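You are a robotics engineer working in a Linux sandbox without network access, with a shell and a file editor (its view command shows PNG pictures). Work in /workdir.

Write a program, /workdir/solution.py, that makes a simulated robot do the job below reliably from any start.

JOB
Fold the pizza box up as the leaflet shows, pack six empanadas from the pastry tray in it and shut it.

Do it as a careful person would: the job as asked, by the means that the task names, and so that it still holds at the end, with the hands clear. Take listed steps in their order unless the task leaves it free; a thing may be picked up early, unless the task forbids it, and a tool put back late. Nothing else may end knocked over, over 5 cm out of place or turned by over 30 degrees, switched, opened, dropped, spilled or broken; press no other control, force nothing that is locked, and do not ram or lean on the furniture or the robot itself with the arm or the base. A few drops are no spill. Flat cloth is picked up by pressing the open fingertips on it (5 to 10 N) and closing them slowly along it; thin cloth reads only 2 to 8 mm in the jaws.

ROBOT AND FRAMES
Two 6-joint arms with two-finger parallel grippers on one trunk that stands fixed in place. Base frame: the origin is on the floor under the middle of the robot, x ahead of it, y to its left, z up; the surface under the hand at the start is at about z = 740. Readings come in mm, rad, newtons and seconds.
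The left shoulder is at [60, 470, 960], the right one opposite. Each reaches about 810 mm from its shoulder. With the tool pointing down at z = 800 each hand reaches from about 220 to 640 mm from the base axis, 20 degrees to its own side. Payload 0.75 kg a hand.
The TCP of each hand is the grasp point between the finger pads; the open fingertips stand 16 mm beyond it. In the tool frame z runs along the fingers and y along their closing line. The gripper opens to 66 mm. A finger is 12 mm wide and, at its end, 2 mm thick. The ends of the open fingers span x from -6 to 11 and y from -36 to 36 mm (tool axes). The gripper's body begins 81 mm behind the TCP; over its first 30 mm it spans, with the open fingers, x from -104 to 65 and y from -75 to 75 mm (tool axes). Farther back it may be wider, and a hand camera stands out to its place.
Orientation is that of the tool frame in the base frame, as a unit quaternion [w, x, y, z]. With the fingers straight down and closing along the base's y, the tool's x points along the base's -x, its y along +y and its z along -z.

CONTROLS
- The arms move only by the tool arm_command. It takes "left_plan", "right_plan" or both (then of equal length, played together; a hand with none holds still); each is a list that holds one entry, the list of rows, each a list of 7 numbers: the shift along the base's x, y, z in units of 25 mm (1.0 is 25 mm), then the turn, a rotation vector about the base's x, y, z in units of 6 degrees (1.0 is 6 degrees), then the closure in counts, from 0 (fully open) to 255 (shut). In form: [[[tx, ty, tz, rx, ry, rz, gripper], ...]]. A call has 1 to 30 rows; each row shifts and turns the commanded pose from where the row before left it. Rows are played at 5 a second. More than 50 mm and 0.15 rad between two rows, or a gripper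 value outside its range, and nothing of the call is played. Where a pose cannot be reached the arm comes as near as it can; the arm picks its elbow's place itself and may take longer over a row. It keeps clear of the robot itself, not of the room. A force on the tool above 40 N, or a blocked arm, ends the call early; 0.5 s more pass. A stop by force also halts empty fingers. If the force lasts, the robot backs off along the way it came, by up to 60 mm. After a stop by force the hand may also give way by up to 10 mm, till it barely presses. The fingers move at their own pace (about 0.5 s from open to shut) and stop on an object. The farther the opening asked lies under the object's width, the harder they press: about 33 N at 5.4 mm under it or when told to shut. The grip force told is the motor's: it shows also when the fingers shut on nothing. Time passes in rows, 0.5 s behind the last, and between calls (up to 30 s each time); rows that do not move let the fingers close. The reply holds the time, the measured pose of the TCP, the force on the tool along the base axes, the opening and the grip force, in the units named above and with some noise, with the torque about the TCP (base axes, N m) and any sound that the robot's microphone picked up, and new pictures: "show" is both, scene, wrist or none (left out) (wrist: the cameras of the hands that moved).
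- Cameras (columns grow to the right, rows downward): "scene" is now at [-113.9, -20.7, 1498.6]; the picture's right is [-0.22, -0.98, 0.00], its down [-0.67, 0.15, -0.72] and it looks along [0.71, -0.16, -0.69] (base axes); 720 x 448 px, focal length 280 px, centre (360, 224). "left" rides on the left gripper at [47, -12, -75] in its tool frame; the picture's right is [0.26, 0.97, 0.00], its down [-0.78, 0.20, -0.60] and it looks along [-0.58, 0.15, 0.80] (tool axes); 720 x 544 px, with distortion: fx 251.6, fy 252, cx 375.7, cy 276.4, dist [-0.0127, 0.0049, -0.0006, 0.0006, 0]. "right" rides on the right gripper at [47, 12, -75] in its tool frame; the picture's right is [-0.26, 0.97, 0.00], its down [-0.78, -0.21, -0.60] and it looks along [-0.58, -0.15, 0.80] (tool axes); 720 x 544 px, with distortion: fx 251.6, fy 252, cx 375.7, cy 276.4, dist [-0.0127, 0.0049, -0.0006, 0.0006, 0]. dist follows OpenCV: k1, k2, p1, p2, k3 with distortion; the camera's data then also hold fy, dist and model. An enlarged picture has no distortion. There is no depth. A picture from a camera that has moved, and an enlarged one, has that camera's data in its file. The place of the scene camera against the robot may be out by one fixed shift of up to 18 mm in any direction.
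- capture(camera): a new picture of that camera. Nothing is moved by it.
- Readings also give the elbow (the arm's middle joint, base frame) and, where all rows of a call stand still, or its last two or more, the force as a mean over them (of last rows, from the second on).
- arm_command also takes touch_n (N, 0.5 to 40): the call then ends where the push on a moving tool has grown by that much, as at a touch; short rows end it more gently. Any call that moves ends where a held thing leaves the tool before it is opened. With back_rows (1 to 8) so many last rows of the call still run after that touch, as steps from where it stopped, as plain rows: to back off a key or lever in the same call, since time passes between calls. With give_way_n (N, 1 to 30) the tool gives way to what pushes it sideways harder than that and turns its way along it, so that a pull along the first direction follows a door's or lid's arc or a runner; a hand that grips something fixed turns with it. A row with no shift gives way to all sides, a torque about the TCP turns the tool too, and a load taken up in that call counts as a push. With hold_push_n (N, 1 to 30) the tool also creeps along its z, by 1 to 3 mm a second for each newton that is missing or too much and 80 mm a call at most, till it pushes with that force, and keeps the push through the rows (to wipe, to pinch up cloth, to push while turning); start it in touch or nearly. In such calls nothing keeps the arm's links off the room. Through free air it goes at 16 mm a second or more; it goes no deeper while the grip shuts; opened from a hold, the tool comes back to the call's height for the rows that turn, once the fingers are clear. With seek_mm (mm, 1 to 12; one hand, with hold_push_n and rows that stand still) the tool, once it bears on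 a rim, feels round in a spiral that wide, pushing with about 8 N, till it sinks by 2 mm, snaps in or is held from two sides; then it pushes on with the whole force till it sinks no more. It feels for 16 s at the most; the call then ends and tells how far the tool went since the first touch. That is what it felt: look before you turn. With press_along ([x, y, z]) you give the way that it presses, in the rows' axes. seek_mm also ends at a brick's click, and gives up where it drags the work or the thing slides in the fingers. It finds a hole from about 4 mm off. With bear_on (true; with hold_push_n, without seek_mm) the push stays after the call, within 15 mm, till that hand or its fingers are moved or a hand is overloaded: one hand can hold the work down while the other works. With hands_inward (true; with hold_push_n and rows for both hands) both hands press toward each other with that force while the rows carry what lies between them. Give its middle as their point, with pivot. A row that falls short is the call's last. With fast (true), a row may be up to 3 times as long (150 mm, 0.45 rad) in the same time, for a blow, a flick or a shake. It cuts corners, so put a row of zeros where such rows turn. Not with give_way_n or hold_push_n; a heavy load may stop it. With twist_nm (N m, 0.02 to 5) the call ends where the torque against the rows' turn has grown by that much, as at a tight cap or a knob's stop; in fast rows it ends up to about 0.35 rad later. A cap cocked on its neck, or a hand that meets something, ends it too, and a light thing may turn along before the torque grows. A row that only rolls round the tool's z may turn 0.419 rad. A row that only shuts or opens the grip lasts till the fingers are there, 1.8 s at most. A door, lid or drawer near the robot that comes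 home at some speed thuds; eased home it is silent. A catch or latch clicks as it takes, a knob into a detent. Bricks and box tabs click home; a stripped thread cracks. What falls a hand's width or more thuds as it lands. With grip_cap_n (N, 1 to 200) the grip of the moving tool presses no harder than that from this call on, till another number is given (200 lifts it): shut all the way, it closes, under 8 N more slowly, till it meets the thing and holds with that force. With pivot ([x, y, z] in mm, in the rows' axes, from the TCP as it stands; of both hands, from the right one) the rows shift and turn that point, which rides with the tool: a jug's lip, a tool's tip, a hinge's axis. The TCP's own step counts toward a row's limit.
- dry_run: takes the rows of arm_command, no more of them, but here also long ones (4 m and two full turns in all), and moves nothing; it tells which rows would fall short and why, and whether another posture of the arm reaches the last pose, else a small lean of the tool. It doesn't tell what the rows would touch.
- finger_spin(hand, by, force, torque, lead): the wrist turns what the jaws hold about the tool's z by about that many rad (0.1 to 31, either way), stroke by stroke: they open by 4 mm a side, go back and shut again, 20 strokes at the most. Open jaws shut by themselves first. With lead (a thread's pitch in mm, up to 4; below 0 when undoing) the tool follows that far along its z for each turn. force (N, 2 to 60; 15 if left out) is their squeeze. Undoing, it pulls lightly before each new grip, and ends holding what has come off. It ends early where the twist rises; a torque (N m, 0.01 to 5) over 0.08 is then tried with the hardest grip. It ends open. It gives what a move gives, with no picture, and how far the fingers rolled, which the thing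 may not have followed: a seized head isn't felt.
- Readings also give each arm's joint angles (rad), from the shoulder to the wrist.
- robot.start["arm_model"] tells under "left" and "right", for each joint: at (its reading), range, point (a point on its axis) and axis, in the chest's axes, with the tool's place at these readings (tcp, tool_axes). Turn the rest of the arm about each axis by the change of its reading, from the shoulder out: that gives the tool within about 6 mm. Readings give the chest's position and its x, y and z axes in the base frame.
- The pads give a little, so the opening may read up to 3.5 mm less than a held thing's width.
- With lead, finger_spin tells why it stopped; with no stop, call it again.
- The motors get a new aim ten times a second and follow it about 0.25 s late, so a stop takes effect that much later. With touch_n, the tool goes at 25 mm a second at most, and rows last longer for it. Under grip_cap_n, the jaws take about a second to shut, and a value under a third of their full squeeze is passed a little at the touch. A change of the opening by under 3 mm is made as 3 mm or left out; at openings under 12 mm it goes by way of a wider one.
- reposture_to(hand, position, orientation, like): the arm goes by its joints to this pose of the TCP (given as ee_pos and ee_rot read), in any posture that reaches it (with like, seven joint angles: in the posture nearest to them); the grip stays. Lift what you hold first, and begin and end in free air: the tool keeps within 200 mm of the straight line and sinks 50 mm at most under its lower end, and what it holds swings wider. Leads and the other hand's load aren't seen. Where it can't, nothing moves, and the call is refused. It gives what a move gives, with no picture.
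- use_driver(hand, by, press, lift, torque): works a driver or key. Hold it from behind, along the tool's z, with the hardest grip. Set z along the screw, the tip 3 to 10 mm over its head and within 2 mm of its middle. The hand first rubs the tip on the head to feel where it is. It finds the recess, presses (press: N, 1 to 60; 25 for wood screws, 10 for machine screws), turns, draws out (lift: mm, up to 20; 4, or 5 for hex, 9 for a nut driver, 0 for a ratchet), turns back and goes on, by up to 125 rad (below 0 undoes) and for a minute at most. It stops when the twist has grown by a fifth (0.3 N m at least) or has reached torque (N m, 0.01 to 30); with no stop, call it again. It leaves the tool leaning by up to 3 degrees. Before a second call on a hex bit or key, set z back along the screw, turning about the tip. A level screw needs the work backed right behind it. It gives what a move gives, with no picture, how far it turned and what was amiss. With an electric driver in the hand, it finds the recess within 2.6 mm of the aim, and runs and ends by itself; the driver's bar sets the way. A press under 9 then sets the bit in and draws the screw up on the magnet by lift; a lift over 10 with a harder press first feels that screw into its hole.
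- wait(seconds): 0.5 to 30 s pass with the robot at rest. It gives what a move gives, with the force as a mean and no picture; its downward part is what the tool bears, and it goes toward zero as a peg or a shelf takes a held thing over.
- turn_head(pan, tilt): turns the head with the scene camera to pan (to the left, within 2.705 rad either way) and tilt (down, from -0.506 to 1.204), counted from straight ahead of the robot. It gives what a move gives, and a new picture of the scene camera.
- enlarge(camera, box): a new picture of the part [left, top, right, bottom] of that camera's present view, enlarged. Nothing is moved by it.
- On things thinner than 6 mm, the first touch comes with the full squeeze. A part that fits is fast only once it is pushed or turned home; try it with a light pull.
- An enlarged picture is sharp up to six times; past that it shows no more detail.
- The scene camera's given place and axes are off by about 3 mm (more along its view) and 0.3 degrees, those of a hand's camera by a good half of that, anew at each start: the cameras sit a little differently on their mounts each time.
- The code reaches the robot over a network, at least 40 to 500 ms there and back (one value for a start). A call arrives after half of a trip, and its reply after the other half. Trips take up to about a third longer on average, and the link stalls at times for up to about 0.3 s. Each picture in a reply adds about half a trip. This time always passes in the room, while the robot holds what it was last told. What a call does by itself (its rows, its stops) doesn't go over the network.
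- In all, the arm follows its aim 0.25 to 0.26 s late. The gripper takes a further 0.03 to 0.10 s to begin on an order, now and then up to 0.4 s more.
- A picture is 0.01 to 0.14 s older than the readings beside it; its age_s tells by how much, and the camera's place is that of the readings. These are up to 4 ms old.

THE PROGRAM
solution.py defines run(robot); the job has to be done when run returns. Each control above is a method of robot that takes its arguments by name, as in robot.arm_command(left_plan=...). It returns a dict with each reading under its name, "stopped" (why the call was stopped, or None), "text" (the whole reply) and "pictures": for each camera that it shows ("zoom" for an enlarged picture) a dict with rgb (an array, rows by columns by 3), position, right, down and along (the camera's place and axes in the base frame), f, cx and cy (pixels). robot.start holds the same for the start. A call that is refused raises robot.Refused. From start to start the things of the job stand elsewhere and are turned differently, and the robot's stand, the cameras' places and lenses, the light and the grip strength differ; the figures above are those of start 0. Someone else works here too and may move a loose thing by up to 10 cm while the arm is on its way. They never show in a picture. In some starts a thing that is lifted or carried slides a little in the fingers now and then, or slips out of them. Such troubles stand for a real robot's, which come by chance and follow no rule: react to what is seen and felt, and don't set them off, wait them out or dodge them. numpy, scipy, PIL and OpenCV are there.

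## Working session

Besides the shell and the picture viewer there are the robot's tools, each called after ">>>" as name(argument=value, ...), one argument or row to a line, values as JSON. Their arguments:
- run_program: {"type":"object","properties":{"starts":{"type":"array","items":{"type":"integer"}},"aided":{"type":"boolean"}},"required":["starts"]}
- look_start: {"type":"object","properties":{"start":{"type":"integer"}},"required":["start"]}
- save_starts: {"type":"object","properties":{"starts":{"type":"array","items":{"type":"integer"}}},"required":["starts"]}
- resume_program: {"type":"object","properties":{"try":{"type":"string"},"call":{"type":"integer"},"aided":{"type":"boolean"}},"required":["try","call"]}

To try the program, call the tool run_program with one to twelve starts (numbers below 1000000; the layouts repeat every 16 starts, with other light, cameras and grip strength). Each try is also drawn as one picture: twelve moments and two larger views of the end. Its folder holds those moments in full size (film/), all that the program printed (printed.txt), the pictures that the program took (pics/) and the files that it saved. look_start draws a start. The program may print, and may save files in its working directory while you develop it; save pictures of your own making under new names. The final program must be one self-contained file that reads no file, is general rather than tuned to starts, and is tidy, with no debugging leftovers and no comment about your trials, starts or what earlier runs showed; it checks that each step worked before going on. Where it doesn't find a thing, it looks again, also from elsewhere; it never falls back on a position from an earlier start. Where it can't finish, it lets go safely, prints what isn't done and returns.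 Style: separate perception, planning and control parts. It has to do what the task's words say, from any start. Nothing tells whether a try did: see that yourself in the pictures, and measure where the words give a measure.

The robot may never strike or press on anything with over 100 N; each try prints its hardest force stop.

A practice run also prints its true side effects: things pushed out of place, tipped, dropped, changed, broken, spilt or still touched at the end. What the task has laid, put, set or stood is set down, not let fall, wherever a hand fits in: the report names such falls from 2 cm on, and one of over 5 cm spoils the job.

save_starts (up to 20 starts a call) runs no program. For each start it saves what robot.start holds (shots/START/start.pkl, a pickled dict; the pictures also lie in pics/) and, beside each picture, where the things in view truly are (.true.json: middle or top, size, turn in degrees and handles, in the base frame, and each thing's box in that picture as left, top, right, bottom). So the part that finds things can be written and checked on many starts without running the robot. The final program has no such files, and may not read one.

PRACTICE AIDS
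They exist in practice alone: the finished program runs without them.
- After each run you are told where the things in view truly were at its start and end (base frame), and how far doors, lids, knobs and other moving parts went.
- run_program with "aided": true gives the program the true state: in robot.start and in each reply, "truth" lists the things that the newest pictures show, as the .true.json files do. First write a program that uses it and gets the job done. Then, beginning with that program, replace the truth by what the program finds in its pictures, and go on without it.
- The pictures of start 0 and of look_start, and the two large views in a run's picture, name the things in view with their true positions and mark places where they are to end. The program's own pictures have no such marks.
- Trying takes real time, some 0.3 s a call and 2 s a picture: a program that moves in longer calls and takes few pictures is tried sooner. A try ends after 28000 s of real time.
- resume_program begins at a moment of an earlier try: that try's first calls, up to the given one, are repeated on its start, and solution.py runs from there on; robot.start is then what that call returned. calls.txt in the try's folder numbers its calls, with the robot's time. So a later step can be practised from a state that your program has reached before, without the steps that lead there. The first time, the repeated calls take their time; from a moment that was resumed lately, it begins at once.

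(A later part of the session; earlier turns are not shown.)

```bash
cd /workdir; ls; ls dev; wc -l dev/*.py; cat dev/base.py; cat dev/ctl.py
```

```text
__pycache__
dev
pics
runs
shots
solution.py
start0
v
base.py
c1.py
c2.py
c3.py
c4.py
ctl.py
e1.py
e10.py
e11.py
e12.py
e2.py
e3.py
e4.py
e5.py
e6.py
e7.py
e8.py
e9.py
flat.py
g1.py
harness.py
k1.py
kin.py
mk.sh
r1.py
r2.py
sheet.py
show.sh
sk.py
util.py
   43 dev/base.py
    9 dev/c1.py
   45 dev/c2.py
    7 dev/c3.py
   15 dev/c4.py
   98 dev/ctl.py
   26 dev/e1.py
   26 dev/e10.py
   33 dev/e11.py
   10 dev/e12.py
   22 dev/e2.py
   33 dev/e3.py
   18 dev/e4.py
   24 dev/e5.py
   25 dev/e6.py
   19 dev/e7.py
   20 dev/e8.py
   20 dev/e9.py
   65 dev/flat.py
   35 dev/g1.py
   63 dev/harness.py
   23 dev/k1.py
   29 dev/kin.py
    8 dev/r1.py
   13 dev/r2.py
   13 dev/sheet.py
   66 dev/sk.py
   25 dev/util.py
  833 total
import numpy as np, cv2, pickle
from scipy.spatial.transform import Rotation as Rot
np.set_printoptions(precision=2,suppress=True,linewidth=200)
def rx(a): c,s=np.cos(a),np.sin(a); return np.array([[1,0,0],[0,c,-s],[0,s,c]])
def ry(a): c,s=np.cos(a),np.sin(a); return np.array([[c,0,s],[0,1,0],[-s,0,c]])
def rz(a): c,s=np.cos(a),np.sin(a); return np.array([[c,-s,0],[s,c,0],[0,0,1]])
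def rv(R): return Rot.from_matrix(R).as_rotvec()
def mat(v): return Rot.from_rotvec(v).as_matrix()
def quat(q): return Rot.from_quat([q[1],q[2],q[3],q[0]]).as_matrix()
rad=np.radians; deg=np.degrees
DOWN=np.diag([-1.,1,-1])
SIGN={'left':-1,'right':1}
def shoulder(h): return np.array([60.,-470.*SIGN[h],960.])
QMIN=np.array([-3.054,-1.815,0.035,-3.054,-1.832,-3.054]); QMAX=np.array([3.054,1.2217,3.106,3.054,2.199,3.054])
def fk(h,q,jac=False):
    s=SIGN[h]; p=shoulder(h); P=[p,p]; R=rz(s*q[0]); A=[np.array([0,0,s*1.]),R[:,1]]
    R=R@ry(q[1]); p=p+R@[59.55,0,300]; P.append(p); A.append(R[:,1])
    R=R@ry(q[2]); p=p+R@[0,0,300]; P.append(p); A.append(s*R[:,2])
    R=R@rz(s*q[3]); P.append(p); A.append(R[:,1])
    R=R@ry(q[4]); p=p+R@[0,0,199.7]; P.append(p); A.append(s*R[:,2])
    R=R@rz(s*q[5])
    if jac:
        P=np.array(P);A=np.array(A)
        return p,R,np.vstack([np.cross(A,p-P).T,A.T]),P
    return p,R
def ik(h,p,R,flip=False):
    s=SIGN[h]; w=np.asarray(p)-199.7*R[:,2]-shoulder(h)
    psi=np.arctan2(w[1],w[0]); r=np.hypot(w[0],w[1]); d=np.linalg.norm(w)
    L1=np.hypot(59.55,300); off=np.arctan2(59.55,300)
    c=(d*d-L1*L1-300**2)/(2*L1*300)
    if abs(c)>1: return None
    e=np.arccos(c); a=np.arctan2(r,w[2])-np.arctan2(300*np.sin(e),L1+300*np.cos(e))
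    q2=a-off; q3=e+off
    W=(rz(psi)@ry(q2+q3)).T@R
    b=np.arccos(np.clip(W[2,2],-1,1)); a1=np.arctan2(W[1,2],W[0,2]); a3=np.arctan2(W[2,1],-W[2,0])
    if flip: b=-b; a1-=np.pi*np.sign(a1); a3-=np.pi*np.sign(a3)
    return np.array([s*psi,q2,q3,s*a1,b,s*a3])
def qof(r,h): return np.array(r[h+'_joint angles'])[[0,1,3,4,5,6]]
def pose(r,h): return np.array(r[h+'_ee_pos'],float),quat(r[h+'_ee_rot'])
def rows_between(p0,R0,p1,R1,g,step=30,turn=0.12,n=None):
    d=np.asarray(p1)-p0; w=rv(R1@R0.T)
    n=n or max(1,int(np.ceil(max(np.linalg.norm(d)/step,np.linalg.norm(w)/turn))))
    return [[*map(float,d/n/25),*map(float,deg(w)/n/6),float(g)]]*n
def gravity(h,q):
    p,R,J,P=fk(h,q,True); tau=np.zeros(6)
    for pt,n,m in (((P[1]+P[2])/2,2,.8),((P[2]+P[3])/2,3,.6),(P[3],3,.4),(P[3]+R[:,2]*100,6,.8)):
        tau[:n]+=m*np.sum(J[3:,:n].T*np.cross(pt-P[:n],[0,0,-1]),1)
    return tau/[1,700,450,60,60,30]
LAG0=rad([.17,.3,.42,.16,.2,.2]); LAG1=rad([0,.75,0,0,0,0]); SAG=rad([0,1.15,.35,.35,.25,0])
KP=np.array([180,205,230,70,120,30.])
class Arm:
    def __init__(s,S,h,par):
        s.S=S; s.h=h; s.dq=rad(par[:6]); s.base=np.array(par[6:9]); s.flex=rad(np.r_[0,par[9:13],0])
        s.q=qof(S.r,h); s.sg=np.zeros(6); s.cmd=fk(h,s.q-SAG*gravity(h,s.q)); s.gap=66.; s.bias=(np.zeros(3),np.eye(3)); s.flip=False; s.W=np.zeros(6); s.load=np.zeros(6)
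        s.goal=s.true()
    def q_read(s):
        p,R=pose(s.S.r,s.h); q=qof(s.S.r,s.h); p0,R0,J,_=fk(s.h,q,True)
        e=np.r_[p-p0,rv(R@R0.T)*100]; J=J*np.r_[1,1,1,100,100,100][:,None]*np.r_[1,1,1,.01,.01,.01][:,None]
        return q+np.linalg.solve(J[:3].T@J[:3]+np.eye(6)*1e4,J[:3].T@e[:3])
    def true(s):
        q=s.q_read(); p,R=fk(s.h,q+s.dq+s.flex*gravity(s.h,q)); return p+s.base,R
    def joints(s,p,R):
        q=ik(s.h,p-s.base,R,s.flip)
        if q is None or (q<QMIN+.04).any() or (q>QMAX-.04).any(): raise RuntimeError(f'out of reach {p} {q}')
        return q-s.dq-s.flex*gravity(s.h,q)
    def row(s,q,gap,W=None):
        if W is not None: s.W=W
        p,R,J,_=fk(s.h,q,True); load=(J[:3].T@s.W[:3]/1000+J[3:].T@s.W[3:])/KP
        s.sg=np.clip(s.sg+(q+load-s.q-s.load)/rad(.08),-1,1); s.q=q; s.load=load; tau=gravity(s.h,q)
        qc=q+(LAG0+LAG1*abs(tau-load*KP/7.3))*s.sg-SAG*tau+load
        p,R=fk(s.h,qc); p=p-s.bias[0]; R=R@s.bias[1].T
        r=[*map(float,(p-s.cmd[0])/25),*map(float,deg(rv(R@s.cmd[1].T))/6),counts(gap)]; s.cmd=(p,R); s.gap=gap
        return r
    def rows(s,way,step=25,turn=.1,hold=1):
        rows=[]
        for w in way:
            p,R,g=w[:3]; p0,R0=s.goal; g0=s.gap; d=p-p0; a=rv(R@R0.T); W0=s.W; W=w[3] if len(w)>3 else np.zeros(6)
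            n=max(1,int(np.ceil(max(np.linalg.norm(d)/step,np.linalg.norm(a)/turn,np.linalg.norm((W-W0)[:3])/8))))
            for i in range(1,n+1): rows.append(s.row(s.joints(p0+d*i/n,mat(a*i/n)@R0),g0+(g-g0)*i/n,W0+(W-W0)*i/n))
            s.goal=(np.array(p,float),R)
        return rows+[[0]*6+[counts(s.gap)]]*hold
    def play(s,rows,show=None,**k):
        for i in range(0,len(rows),30):
            kk=dict(k)
            if show and i+30>=len(rows): kk['show']=show
            r=s.S.call(**{s.h+'_plan':[rows[i:i+30]]},**kk)
            if r['stopped']:
                s.cmd=pose(r,s.h); s.bias=(np.zeros(3),np.eye(3)); s.q=s.q_read(); s.goal=s.true(); s.W=np.zeros(6); s.load=np.zeros(6); break
        return r
    def learn(s):
        p,R=fk(s.h,s.q_read()); p0,R0=fk(s.h,s.q)
        s.bias=(s.bias[0]+p-p0,R0.T@R@s.bias[1])
    def go(s,way,step=25,turn=.1,hold=1,free=False,**k):
        r=s.play(s.rows(way,step,turn,hold),**k)
        if free and not r['stopped']: s.learn()
        return r
    def travel(s,p,R,gap=None,hold=1,**k):
        q0=s.joints(*s.goal); q1=s.joints(p,R); gap=s.gap if gap is None else gap; n=2
        while True:
            pp=[fk(s.h,q0+(q1-q0)*i/n) for i in range(n+1)]
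            if all(np.linalg.norm(a[0]-b[0])<30 and np.linalg.norm(rv(a[1]@b[1].T))<.12 for a,b in zip(pp,pp[1:])): break
            n+=1
        rows=[s.row(q0+(q1-q0)*i/n,gap) for i in range(1,n+1)]; s.goal=(np.array(p,float),R)
        r=s.play(rows+[[0]*6+[counts(gap)]]*hold,**k)
        if not r['stopped']: s.learn()
        return r
    def tips(s):
        p,R=s.true(); g=s.S.r[s.h+'_finger_gap']; return p+R@[0,-g/2,16],p+R@[0,g/2,16]
PAR={(0,'right'):[-.6,0,.3,1.2,3.2,-1.9,9,.3,.4,0,-.7,.2,0],(0,'left'):[1.2,.1,1,-2.7,1.1,0,7.2,.9,3,.3,-1.3,.2,.2],
 (7,'right'):[.4,.8,-.7,-2.4,.5,-1.9,-2.2,2.5,1.1,-.2,.1,.3,-.2],(7,'left'):[.8,0,1.2,-2.3,-.3,-.9,0,-.2,4,.3,-1.4,.2,.4]}
PIV={'pizza box':(0,0),'back wall':(0,-111.6),'front wall':(0,111.6),'left side':(126.5,0),'right side':(-126.5,0)}
def truebox(S,r=None):
    r=r or S.call('capture',camera='scene'); a=[];b=[];dirs=[]
    for t in r['truth']:
        n=t['name'].replace('pizza box ','')
        if n in PIV: a.append(PIV[n]); b.append(t.get('pivot',t['centre'])[:2])
        if n=='pizza box': y0=t['yaw']+180
    a=np.array(a,float);b=np.array(b,float);a0,b0=a.mean(0),b.mean(0);Hh=(a-a0).T@(b-b0)
    y=np.arctan2(Hh[0,1]-Hh[1,0],Hh[0,0]+Hh[1,1]) if len(a)>2 else rad(y0)
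    return np.r_[b0-rz(y)[:2,:2]@a0,740],deg(y)
PAR[1,'right']=[-.7,-.5,1.4,2,-1.9,.9,-6,-2.4,-1.2,.2,-1.4,-.3,0]; PAR[1,'left']=[.1,.3,.4,-.2,-1.1,.7,-2.4,2,5.8,0,-.3,.1,.2]
def calibrate(A,org,yaw,views=None):
    S=A.S; h=A.h; B=rz(rad(yaw)); L=[]
    views=views or [((20,40,170),0,0,0),((0,60,130),0,-20,70),((60,-60,150),15,10,-60),((-20,-100,150),-15,0,40),((-80,60,140),0,20,0),((-40,0,200),20,-10,-30)]
    for a,tx,ty,tz in views:
        R=rx(rad(tx))@ry(rad(ty))@rz(rad(tz))@DOWN
        c=A.travel(org+B@a,R,hold=2,show='wrist')['pictures'][h]
        p,R=pose(S.r,h); pt,Rt=A.true(); dR=Rt@R.T
        x0=np.r_[pt+dR@(c['position']-p)-c['position'],rv(dR)]
        x,res,*_=fit(c,org,yaw,x=x0)
        pt=c['position']+x[:3]+mat(x[3:])@(p-c['position']); Rt=mat(x[3:])@R
        if np.median(abs(res))<.4 and len(res)>90: L.append((A.q_read(),pt,Rt))
        def f(z):
            out=[]
            for q,pt,Rt in L:
                p,R=fk(h,q+rad(z[:6])+rad(np.r_[0,z[9:13],0])*gravity(h,q))
                out+=[p+z[6:9]+R@z[13:16]-pt,200*rv(R@Rt.T)]
            return np.r_[np.concatenate(out),z/np.r_[1,1,1,3,3,3,8,8,4,.3,1,.3,.3,1.5,1.5,2.5]*.7]
        z=least_squares(f,np.zeros(16),loss='soft_l1').x
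        A.dq=rad(z[:6]); A.base=z[6:9]; A.flex=rad(np.r_[0,z[9:13],0]); A.goal=fk(h,A.q+A.dq+A.flex*gravity(h,A.q)); A.goal=(A.goal[0]+A.base,A.goal[1])
    print('cal',len(L),z,'rms',np.sqrt(np.mean(f(z)[:-16]**2)).round(2))
```

```bash
cd /workdir; cat dev/sk.py; cat dev/flat.py; cat dev/harness.py; cat dev/mk.sh dev/show.sh; cat dev/e12.py
```

```text
TABLE=740.
def locate(S,A,park=True):
    org,yaw=truebox(S); return org,rz(rad(yaw))
def now(S,name): 
    a=[t['now'] for t in S.r['truth'] if t['name']=='pizza box '+name]
    if not a: a=[t['now'] for t in S.call('capture',camera='right')['truth'] if t['name']=='pizza box '+name]
    return a[0] if a else np.nan
class Site:
    """hinge at the origin, the flap lies toward -x"""
    def __init__(s,S,A,name,P,ang,L,sA):
        s.S,s.A,s.name,s.P,s.ang,s.L,s.sA=S,A,name,P,ang,L,sA; s.z=3.; s.gain=.85; s.find()
    def find(s):
        org,B=locate(s.S,s.A); s.org=org+B@[*s.P,0]; s.B=B@rz(rad(s.ang))
    def tool(s,x,z,roll,gap,N=0,ask=None):
        R=s.B@ry(rad(roll))@rz(rad(-90*s.sA))@DOWN
        d=R@[0,s.sA*gap/2,16]; F=np.array([0,0,-N*1.])
        return s.org+s.B@[x,0,s.z+z]-d,R,gap if ask is None else ask,np.r_[F,np.cross(d,F)/1000]
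    def tips(s): return [s.B.T@(t-s.org) for t in s.A.tips()][::-s.sA]
    def rep(s,n):
        t=s.tips(); r=s.S.r
        print(' ',n,'A',t[0].round(1),'Bz',t[1][2].round(1),'roll',deg(np.arctan2(t[1][2]-t[0][2],t[0][0]-t[1][0])).round(1),'g',r['right_finger_gap'],r['right_finger_force'],'F',(s.B.T@r['right_force']).round(),'T',(s.B.T@r['right_ft_torque'])[1].round(2),s.S.angles().split('box')[0])
    def land(s,a,roll,gap,N,first=False):
        A=s.A
        if first: A.travel(*s.tool(a,70,roll,gap)[:3]); A.go([s.tool(a,12,roll,gap)],free=True)
        A.go([s.tool(a,5,roll,gap)],free=True)
        A.go([s.tool(a,0,roll,gap),s.tool(a,0,roll,gap,12)],step=3,hold=1); s.z=s.tips()[0][2]
        A.go([s.tool(a,0,roll,gap,N*s.gain)],hold=2); s.rep('land')
        s.gain*=np.clip(N/max(s.S.r['right_force'][2]-3,5),.6,1.3)
    def span(s,a,phi,roll):
        p,f=rad(roll),rad(phi); return a*np.cos(p)-1.5*np.sin(p)+s.L*np.cos(f-p)+1.5*np.sin(f-p)
    def rolled(s,a,phi0,roll0,roll):
        c=s.L*np.sin(rad(phi0-roll0))+a*(np.sin(rad(roll))-np.sin(rad(roll0)))
        return roll+deg(np.arcsin(min(c/s.L,1)))
    def stroke(s,a,phi0,r1,N,cap,r0=-2.3,first=False):
        A=s.A; g=s.span(a,phi0,r0); s.land(a,r0,min(66,g+3),N,first); N*=s.gain
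        A.go([s.tool(a,0,r0,g,N,g-(5 if r0<-2 else 10))],hold=4,grip_cap_n=cap); s.rep('shut')
        way=[]
        for r in np.r_[r0+1,np.linspace(r0,r1,int((r1-r0)/2.5)+1)[1:]]:
            g=s.span(a,s.rolled(a,phi0,r0,r),r); way.append(s.tool(a,0,r,g,N,g-11))
        A.go(way,hold=0); s.rep('roll'); held=s.S.r['right_finger_force']>2.5
        return s.rolled(a,phi0,r0,r1),held
    def release(s,a,roll,up=6):
        g=s.S.r['right_finger_gap']; A=s.A
        if not s.S.r['stopped']: A.go([s.tool(a,0,roll,g,8,g),s.tool(a,0,roll,(g+66)/2,5),s.tool(a,2,roll,66,0)],hold=0,grip_cap_n=200)
        A.go([s.tool(a,up,roll,66),s.tool(a,up,0,66)],turn=.1); s.rep('open')
    def fold(s,over,a=11):
        A=s.A; print('---',s.name)
        for k in range(4):
            phi,held=s.stroke(a,0,20,25,18,first=k==0); s.release(a,20); p=now(s.S,s.name); s.find(); print(s.org)
            if p>1.5: break
        phi,held=s.stroke(a,p,42,22,15,r0=-1); s.release(a,42); p=now(s.S,s.name); s.find(); print(s.org)
        a=5; phi,held=s.stroke(a,p,30,20,13,r0=-1)
        way=[]; r1=over-90
        for t in np.linspace(0,1,14)[1:]:
            r=30+(r1-30)*t; g=s.span(a,phi+(over-3-phi)*t,r); way.append(s.tool(a,0,r,g,(20-10*t)*s.gain,max(0,g-5)))
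        A.go(way,grip_cap_n=20); s.rep('over')
        A.go([s.tool(a-1,2,r1,3,0,0)],hold=3); s.rep('pinch')
        A.go([s.tool(a-1,3,0,3,0,0),s.tool(14,3,0,28)],hold=0,grip_cap_n=200); A.go([s.tool(14,75,0,28)]); s.rep('done')
def ear(S,A,name,sx,sy,over,flip):
    org,B=locate(S,A); Hh=org+B@[126.5*sx,108.2*sy,0]; print('---',name)
    def tool(th,z,gap):
        Q=B@rz(rad(th*sx*sy)); return Hh+Q@[0,30*sy,z+16],Q@rz(rad(90*flip))@DOWN,gap
    A.travel(*tool(0,75,26)); A.go([tool(0,60,26)],free=True); A.go([tool(0,20,26)],free=True)
    A.go([tool(0,20,0)],hold=3,grip_cap_n=15); print(S.angles())
    A.go([tool(t,20,0) for t in np.linspace(0,over,16)[1:]],turn=.14); print(S.angles())
    A.go([tool(over-20,20,0),tool(over-20,20,22)],turn=.14,hold=1,grip_cap_n=200); A.go([tool(over-20,75,22)]); print(S.angles())
from util import *
from base import *
from scipy.ndimage import map_coordinates
from scipy.optimize import least_squares
# half outline (X>0), from front to back
HALF=[(0,214.5),(55,214.5),(57,217.4),(86,217.4),(88,214.3),(121.7,214.3),(124.4,167.5),(124.4,161),(128.7,161),(128.7,111.6),(130.5,108),(130.5,167.9),(164.2,167.9),(174.1,147.7),(174.1,108),(176,108),(176,-108),(174.1,-108),(174.1,-144.4),(164.2,-163.2),(130.6,-163.2),(130.6,-108),(127.6,-111.6),(127.6,-161),(123,-161),(123,-167),(132,-173),(147,-185.5),(162.3,-210),(162.3,-353),(123,-367.5),(123,-374),(116.5,-374),(105,-415.2),(0,-415.2)]
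SLOT=[(53,102.5),(53,107),(90,107),(90,102.5)]
def segs(HALF=HALF,SLOT=SLOT):
    S=[]
    H=np.array(HALF,float); Q=np.array(SLOT+SLOT[:1],float)
    for P,sg,off in ((H,1,0),(Q,-1,100)):
        for i in range(len(P)-1):
            a,b=P[i],P[i+1]; t=(b-a)/np.linalg.norm(b-a); n=sg*np.array([-t[1],t[0]])
            for m in (1,-1): S.append((off+i,a*[m,1],b*[m,1],n*[m,1]))
    return S
def samples(S,step=4):
    P=[];N=[];I=[]
    for i,a,b,n in S:
        L=np.linalg.norm(b-a)
        if L<8: continue
        for t in np.linspace(2/L,1-2/L,max(2,int(L/step))): P.append(a+t*(b-a));N.append(n);I.append((i,t))
    P=np.c_[P,np.full(len(P),3.)];N=np.c_[N,np.zeros(len(N))]
    return P,N,np.array(I)
def moved(c,x):
    d=dict(c); R=mat(x[3:6]); d['position']=c['position']+x[:3]
    for k in ('right','down','along'): d[k]=R@c[k]
    return d
def darkmask(rgb):
    g=rgb.max(2); m=(g<85).astype(np.uint8)
    m=cv2.morphologyEx(m,cv2.MORPH_OPEN,np.ones((9,9),np.uint8))
    return cv2.dilate(m,np.ones((9,9),np.uint8))>0
def fit(c,org,yaw,S=None,ranges=(30,20,10,5,3,3),x=None):
    P,N,I=samples(S or segs()); Rb=rz(rad(yaw)); Pw=P@Rb.T+[org[0],org[1],740]; Nw=N@Rb.T
    rgb=c['rgb'].astype(float); B=rgb[...,2]; h,w=B.shape; mask=darkmask(c['rgb'])
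    x=np.zeros(6) if x is None else x
    for rg in ranges:
        d=moved(c,x); u=proj(d,Pw); T=np.cross(Nw,[0,0,1]); t=proj(d,Pw+T*.5)-u; t/=np.linalg.norm(t,axis=1)[:,None]
        n=np.c_[t[:,1],-t[:,0]]; sc=np.sum((proj(d,Pw+Nw)-u)*n,1); n*=np.sign(sc)[:,None]; sc=abs(sc)
        ok=((Pw-d['position'])@d['along']>20)&(u[:,0]>3)&(u[:,0]<w-4)&(u[:,1]>3)&(u[:,1]<h-4)
        inner=(I[:,0]>=100)|np.isin(I[:,0],[8,10,20,22])
        if rg>10: ok&=~inner
        s=np.arange(-rg-1,rg+1.01,.5); q=u[:,None]+s[None,:,None]*n[:,None]
        pr=map_coordinates(B,[q[...,1],q[...,0]],order=1,mode='nearest'); mk=map_coordinates(mask.astype(float),[q[...,1],q[...,0]],order=0,cval=1)
        g=pr[:,:-2]-pr[:,2:]; g[mk[:,1:-1]>0]=0; ss=s[1:-1]
        k=np.argmax(g[:,1:-1],1)+1; r=np.arange(len(k)); g0,g1,g2=g[r,k-1],g[r,k],g[r,k+1]
        off=ss[k]+.5*.5*(g0-g2)/np.minimum(g0-2*g1+g2,-1e-6); ok&=(g1>18)&(g0>0)&(g2>0)
        tgt=u+off[:,None]*n
        f=lambda x:np.r_[np.sum((proj(moved(c,x),Pw[ok])-tgt[ok])*n[ok],1),x[:3]/30,x[3:]/0.2]
        x=least_squares(f,x,loss='cauchy',f_scale=max(.5,rg/6),x_scale=[1,1,1,.005,.005,.005]).x
    res=-f(x)[:-6]
    return x,res,I[ok],sc[ok],tgt[ok]
if __name__=='__main__':
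    import glob,sys
    log=pickle.load(open('runs/003_start0/log.pkl','rb'))[28:]
    fs=sorted(glob.glob('runs/003_start0/pics/*right.png'))[1:]
    al=[]
    for f,(k,r,_) in zip(fs,log):
        c=load(f); x,res,I,sc,t=fit(c,(444.9,-273),21.24)
        p,R=pose(r,'right'); dp=c['position']+x[:3]+mat(x[3:])@(p-c['position'])-p
        print(f[-13:],'dTCP',dp,'drot',deg(x[3:]),'tool',deg(R.T@x[3:]),len(res),round(np.median(abs(res)),2),qof(r,'right'))
        al.append(np.c_[I,res/sc,sc])
    al=np.vstack(al)
    for i in np.unique(al[:,0]):
        a=al[(al[:,0]==i)&(al[:,3]>.6)]
        if len(a)>4: print(int(i),len(a),np.median(a[a[:,1]<.5,2]).round(2),np.median(a[a[:,1]>=.5,2]).round(2),end=' | ')
def proj(c,P):
    P=np.asarray(P,float); d=P-c['position']
    x=d@c['right']/(d@c['along']); y=d@c['down']/(d@c['along'])
    if 'dist' in c:
        k1,k2,p1,p2,k3=c['dist']; r2=x*x+y*y
        s=1+k1*r2+k2*r2**2+k3*r2**3
        x,y=x*s+2*p1*x*y+p2*(r2+2*x*x), y*s+p1*(r2+2*y*y)+2*p2*x*y
    return np.stack([c['f']*x+c['cx'],c.get('fy',c['f'])*y+c['cy']],-1)
def counts(gap): return float(np.clip(255*(1-gap/66.),0,255))
class H:
    def __init__(s,robot):
        s.robot=robot; s.r=robot.start; s.log=[]
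        s.cmd={h:pose(s.r,h) for h in SIGN}; s.gap={h:66. for h in SIGN}
        s.corr={h:(np.zeros(3),np.eye(3)) for h in SIGN}; s.T={}; s.upd(s.r)
    def upd(s,r):
        for t in r.get('truth',[]): s.T[t['name'].replace('pizza box ','')]=t
    def call(s,name='arm_command',**k):
        r=getattr(s.robot,name)(**k)
        if 'right_ee_pos' in r: s.r=r
        s.upd(r); s.log.append((name,k,{a:b for a,b in r.items() if a!='pictures'},{a:{x:y for x,y in b.items() if x!='rgb'} for a,b in r['pictures'].items()}))
        if r.get('stopped'): print('STOP',r['stopped'])
        for l in r['text'].split('\n'):
            if 'out of reach' in l or 'sound' in l: print('   !!',l)
        return r
    def save(s): pickle.dump(s.log,open('log.pkl','wb'))
    def true(s,h):
        p,R=pose(s.r,h); dp,dR=s.corr[h]; return p+dp,dR@R
    def go(s,h,way,step=30,turn=0.12,hold=1,**k):
        """way: list of (p,R,gap[,n]) true poses"""
        dp,dR=s.corr[h]; rows=[]; p0,R0=s.cmd[h]; g0=s.gap[h]
        for w in way:
            p,R,g=w[:3]; p=np.asarray(p,float)-dp; R=dR.T@R
            rr=rows_between(p0,R0,p,R,0,step,turn,w[3] if len(w)>3 else None)
            rows+=[r[:6]+[counts(g0+(g-g0)*(i+1)/len(rr))] for i,r in enumerate(rr)]; p0,R0,g0=p,R,g
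        rows+=[[0]*6+[counts(g0)]]*hold
        show=k.pop('show',None)
        for i in range(0,len(rows),30):
            kk=dict(k); 
            if show and i+30>=len(rows): kk['show']=show
            r=s.call(**{h+'_plan':[rows[i:i+30]]},**kk)
            if r['stopped']: s.cmd[h]=pose(r,h); s.gap[h]=g0; return r
        s.cmd[h]=(p0,R0); s.gap[h]=g0
        return r
    def box(s):
        t=s.T['pizza box']; c=np.array(t['centre']); c[2]=740
        return c,t['yaw']+180
    def calib(s,h,org=None,yaw=None):
        c=s.call('capture',camera=h)['pictures'][h]
        if org is None: org,yaw=s.box()
        x,res,*_=fit(c,org,yaw); p,R=pose(s.r,h)
        s.corr[h]=(c['position']+x[:3]+mat(x[3:])@(p-c['position'])-p,mat(x[3:]))
        print('calib',s.corr[h][0],deg(x[3:]),len(res),np.median(abs(res)).round(2))
    def angles(s,r=None):
        r=r or s.r
        ab=lambda n:''.join(w[0] for w in n.split()[2:])
        return ' '.join(f"{ab(t['name'])}={t['now']:.1f}" for t in r.get('truth',[]) if 'now' in t and abs(t['now'])>.5)+' '+' '.join(f"box{t['centre']},{t['yaw']},t{t['tilt']}" for t in r.get('truth',[]) if t['name']=='pizza box')
    def zoom(s,P,half=80):
        c=s.robot.start['pictures']['scene'] if 'scene' in s.robot.start['pictures'] else s.scene
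        u=proj(c,np.array(P,float)); w=half*c['f']/((np.array(P)-c['position'])@c['along'])
        return s.call('enlarge',camera='scene',box=[int(u[0]-1.6*w),int(u[1]-w),int(u[0]+1.6*w),int(u[1]+w)])
import builtins
_out=open('out.txt','w')
def print(*a,**k): builtins.print(*a,**k,file=_out,flush=True)
#!/bin/bash
# mk.sh exp.py
cd /workdir
( cat dev/base.py; sed -n '3,/^if __name__/p' dev/flat.py | head -n -1; cat dev/harness.py dev/ctl.py dev/sk.py; cat dev/$1 ) > solution.py
python3 -m py_compile solution.py
#!/bin/bash
# show.sh cols width [skip]
cd /workdir; d=$(ls -d runs/* | tail -1); cat $d/out.txt; tail -5 $d/printed.txt; python3 dev/sheet.py ${1:-4} ${2:-360} $(ls $d/pics/*.png | grep -v /000_ | tail -n +${3:-1})
def run(robot):
    S=H(robot); h='right'; A=Arm(S,h,PAR[1,h])
    A.travel(np.array([380,-400,950.]),DOWN)
    Site(S,A,'right side',(-126.5,0),0,49.5,-1).fold(110)
    Site(S,A,'left side',(126.5,-40),180,49.5,1).fold(110)
    S.call('capture',camera='scene')
    ear(S,A,'right front ear',-1,1,105,1)
    ear(S,A,'right back ear',-1,-1,105,-1)
    ear(S,A,'left back ear',1,-1,105,1)
    S.save()
```

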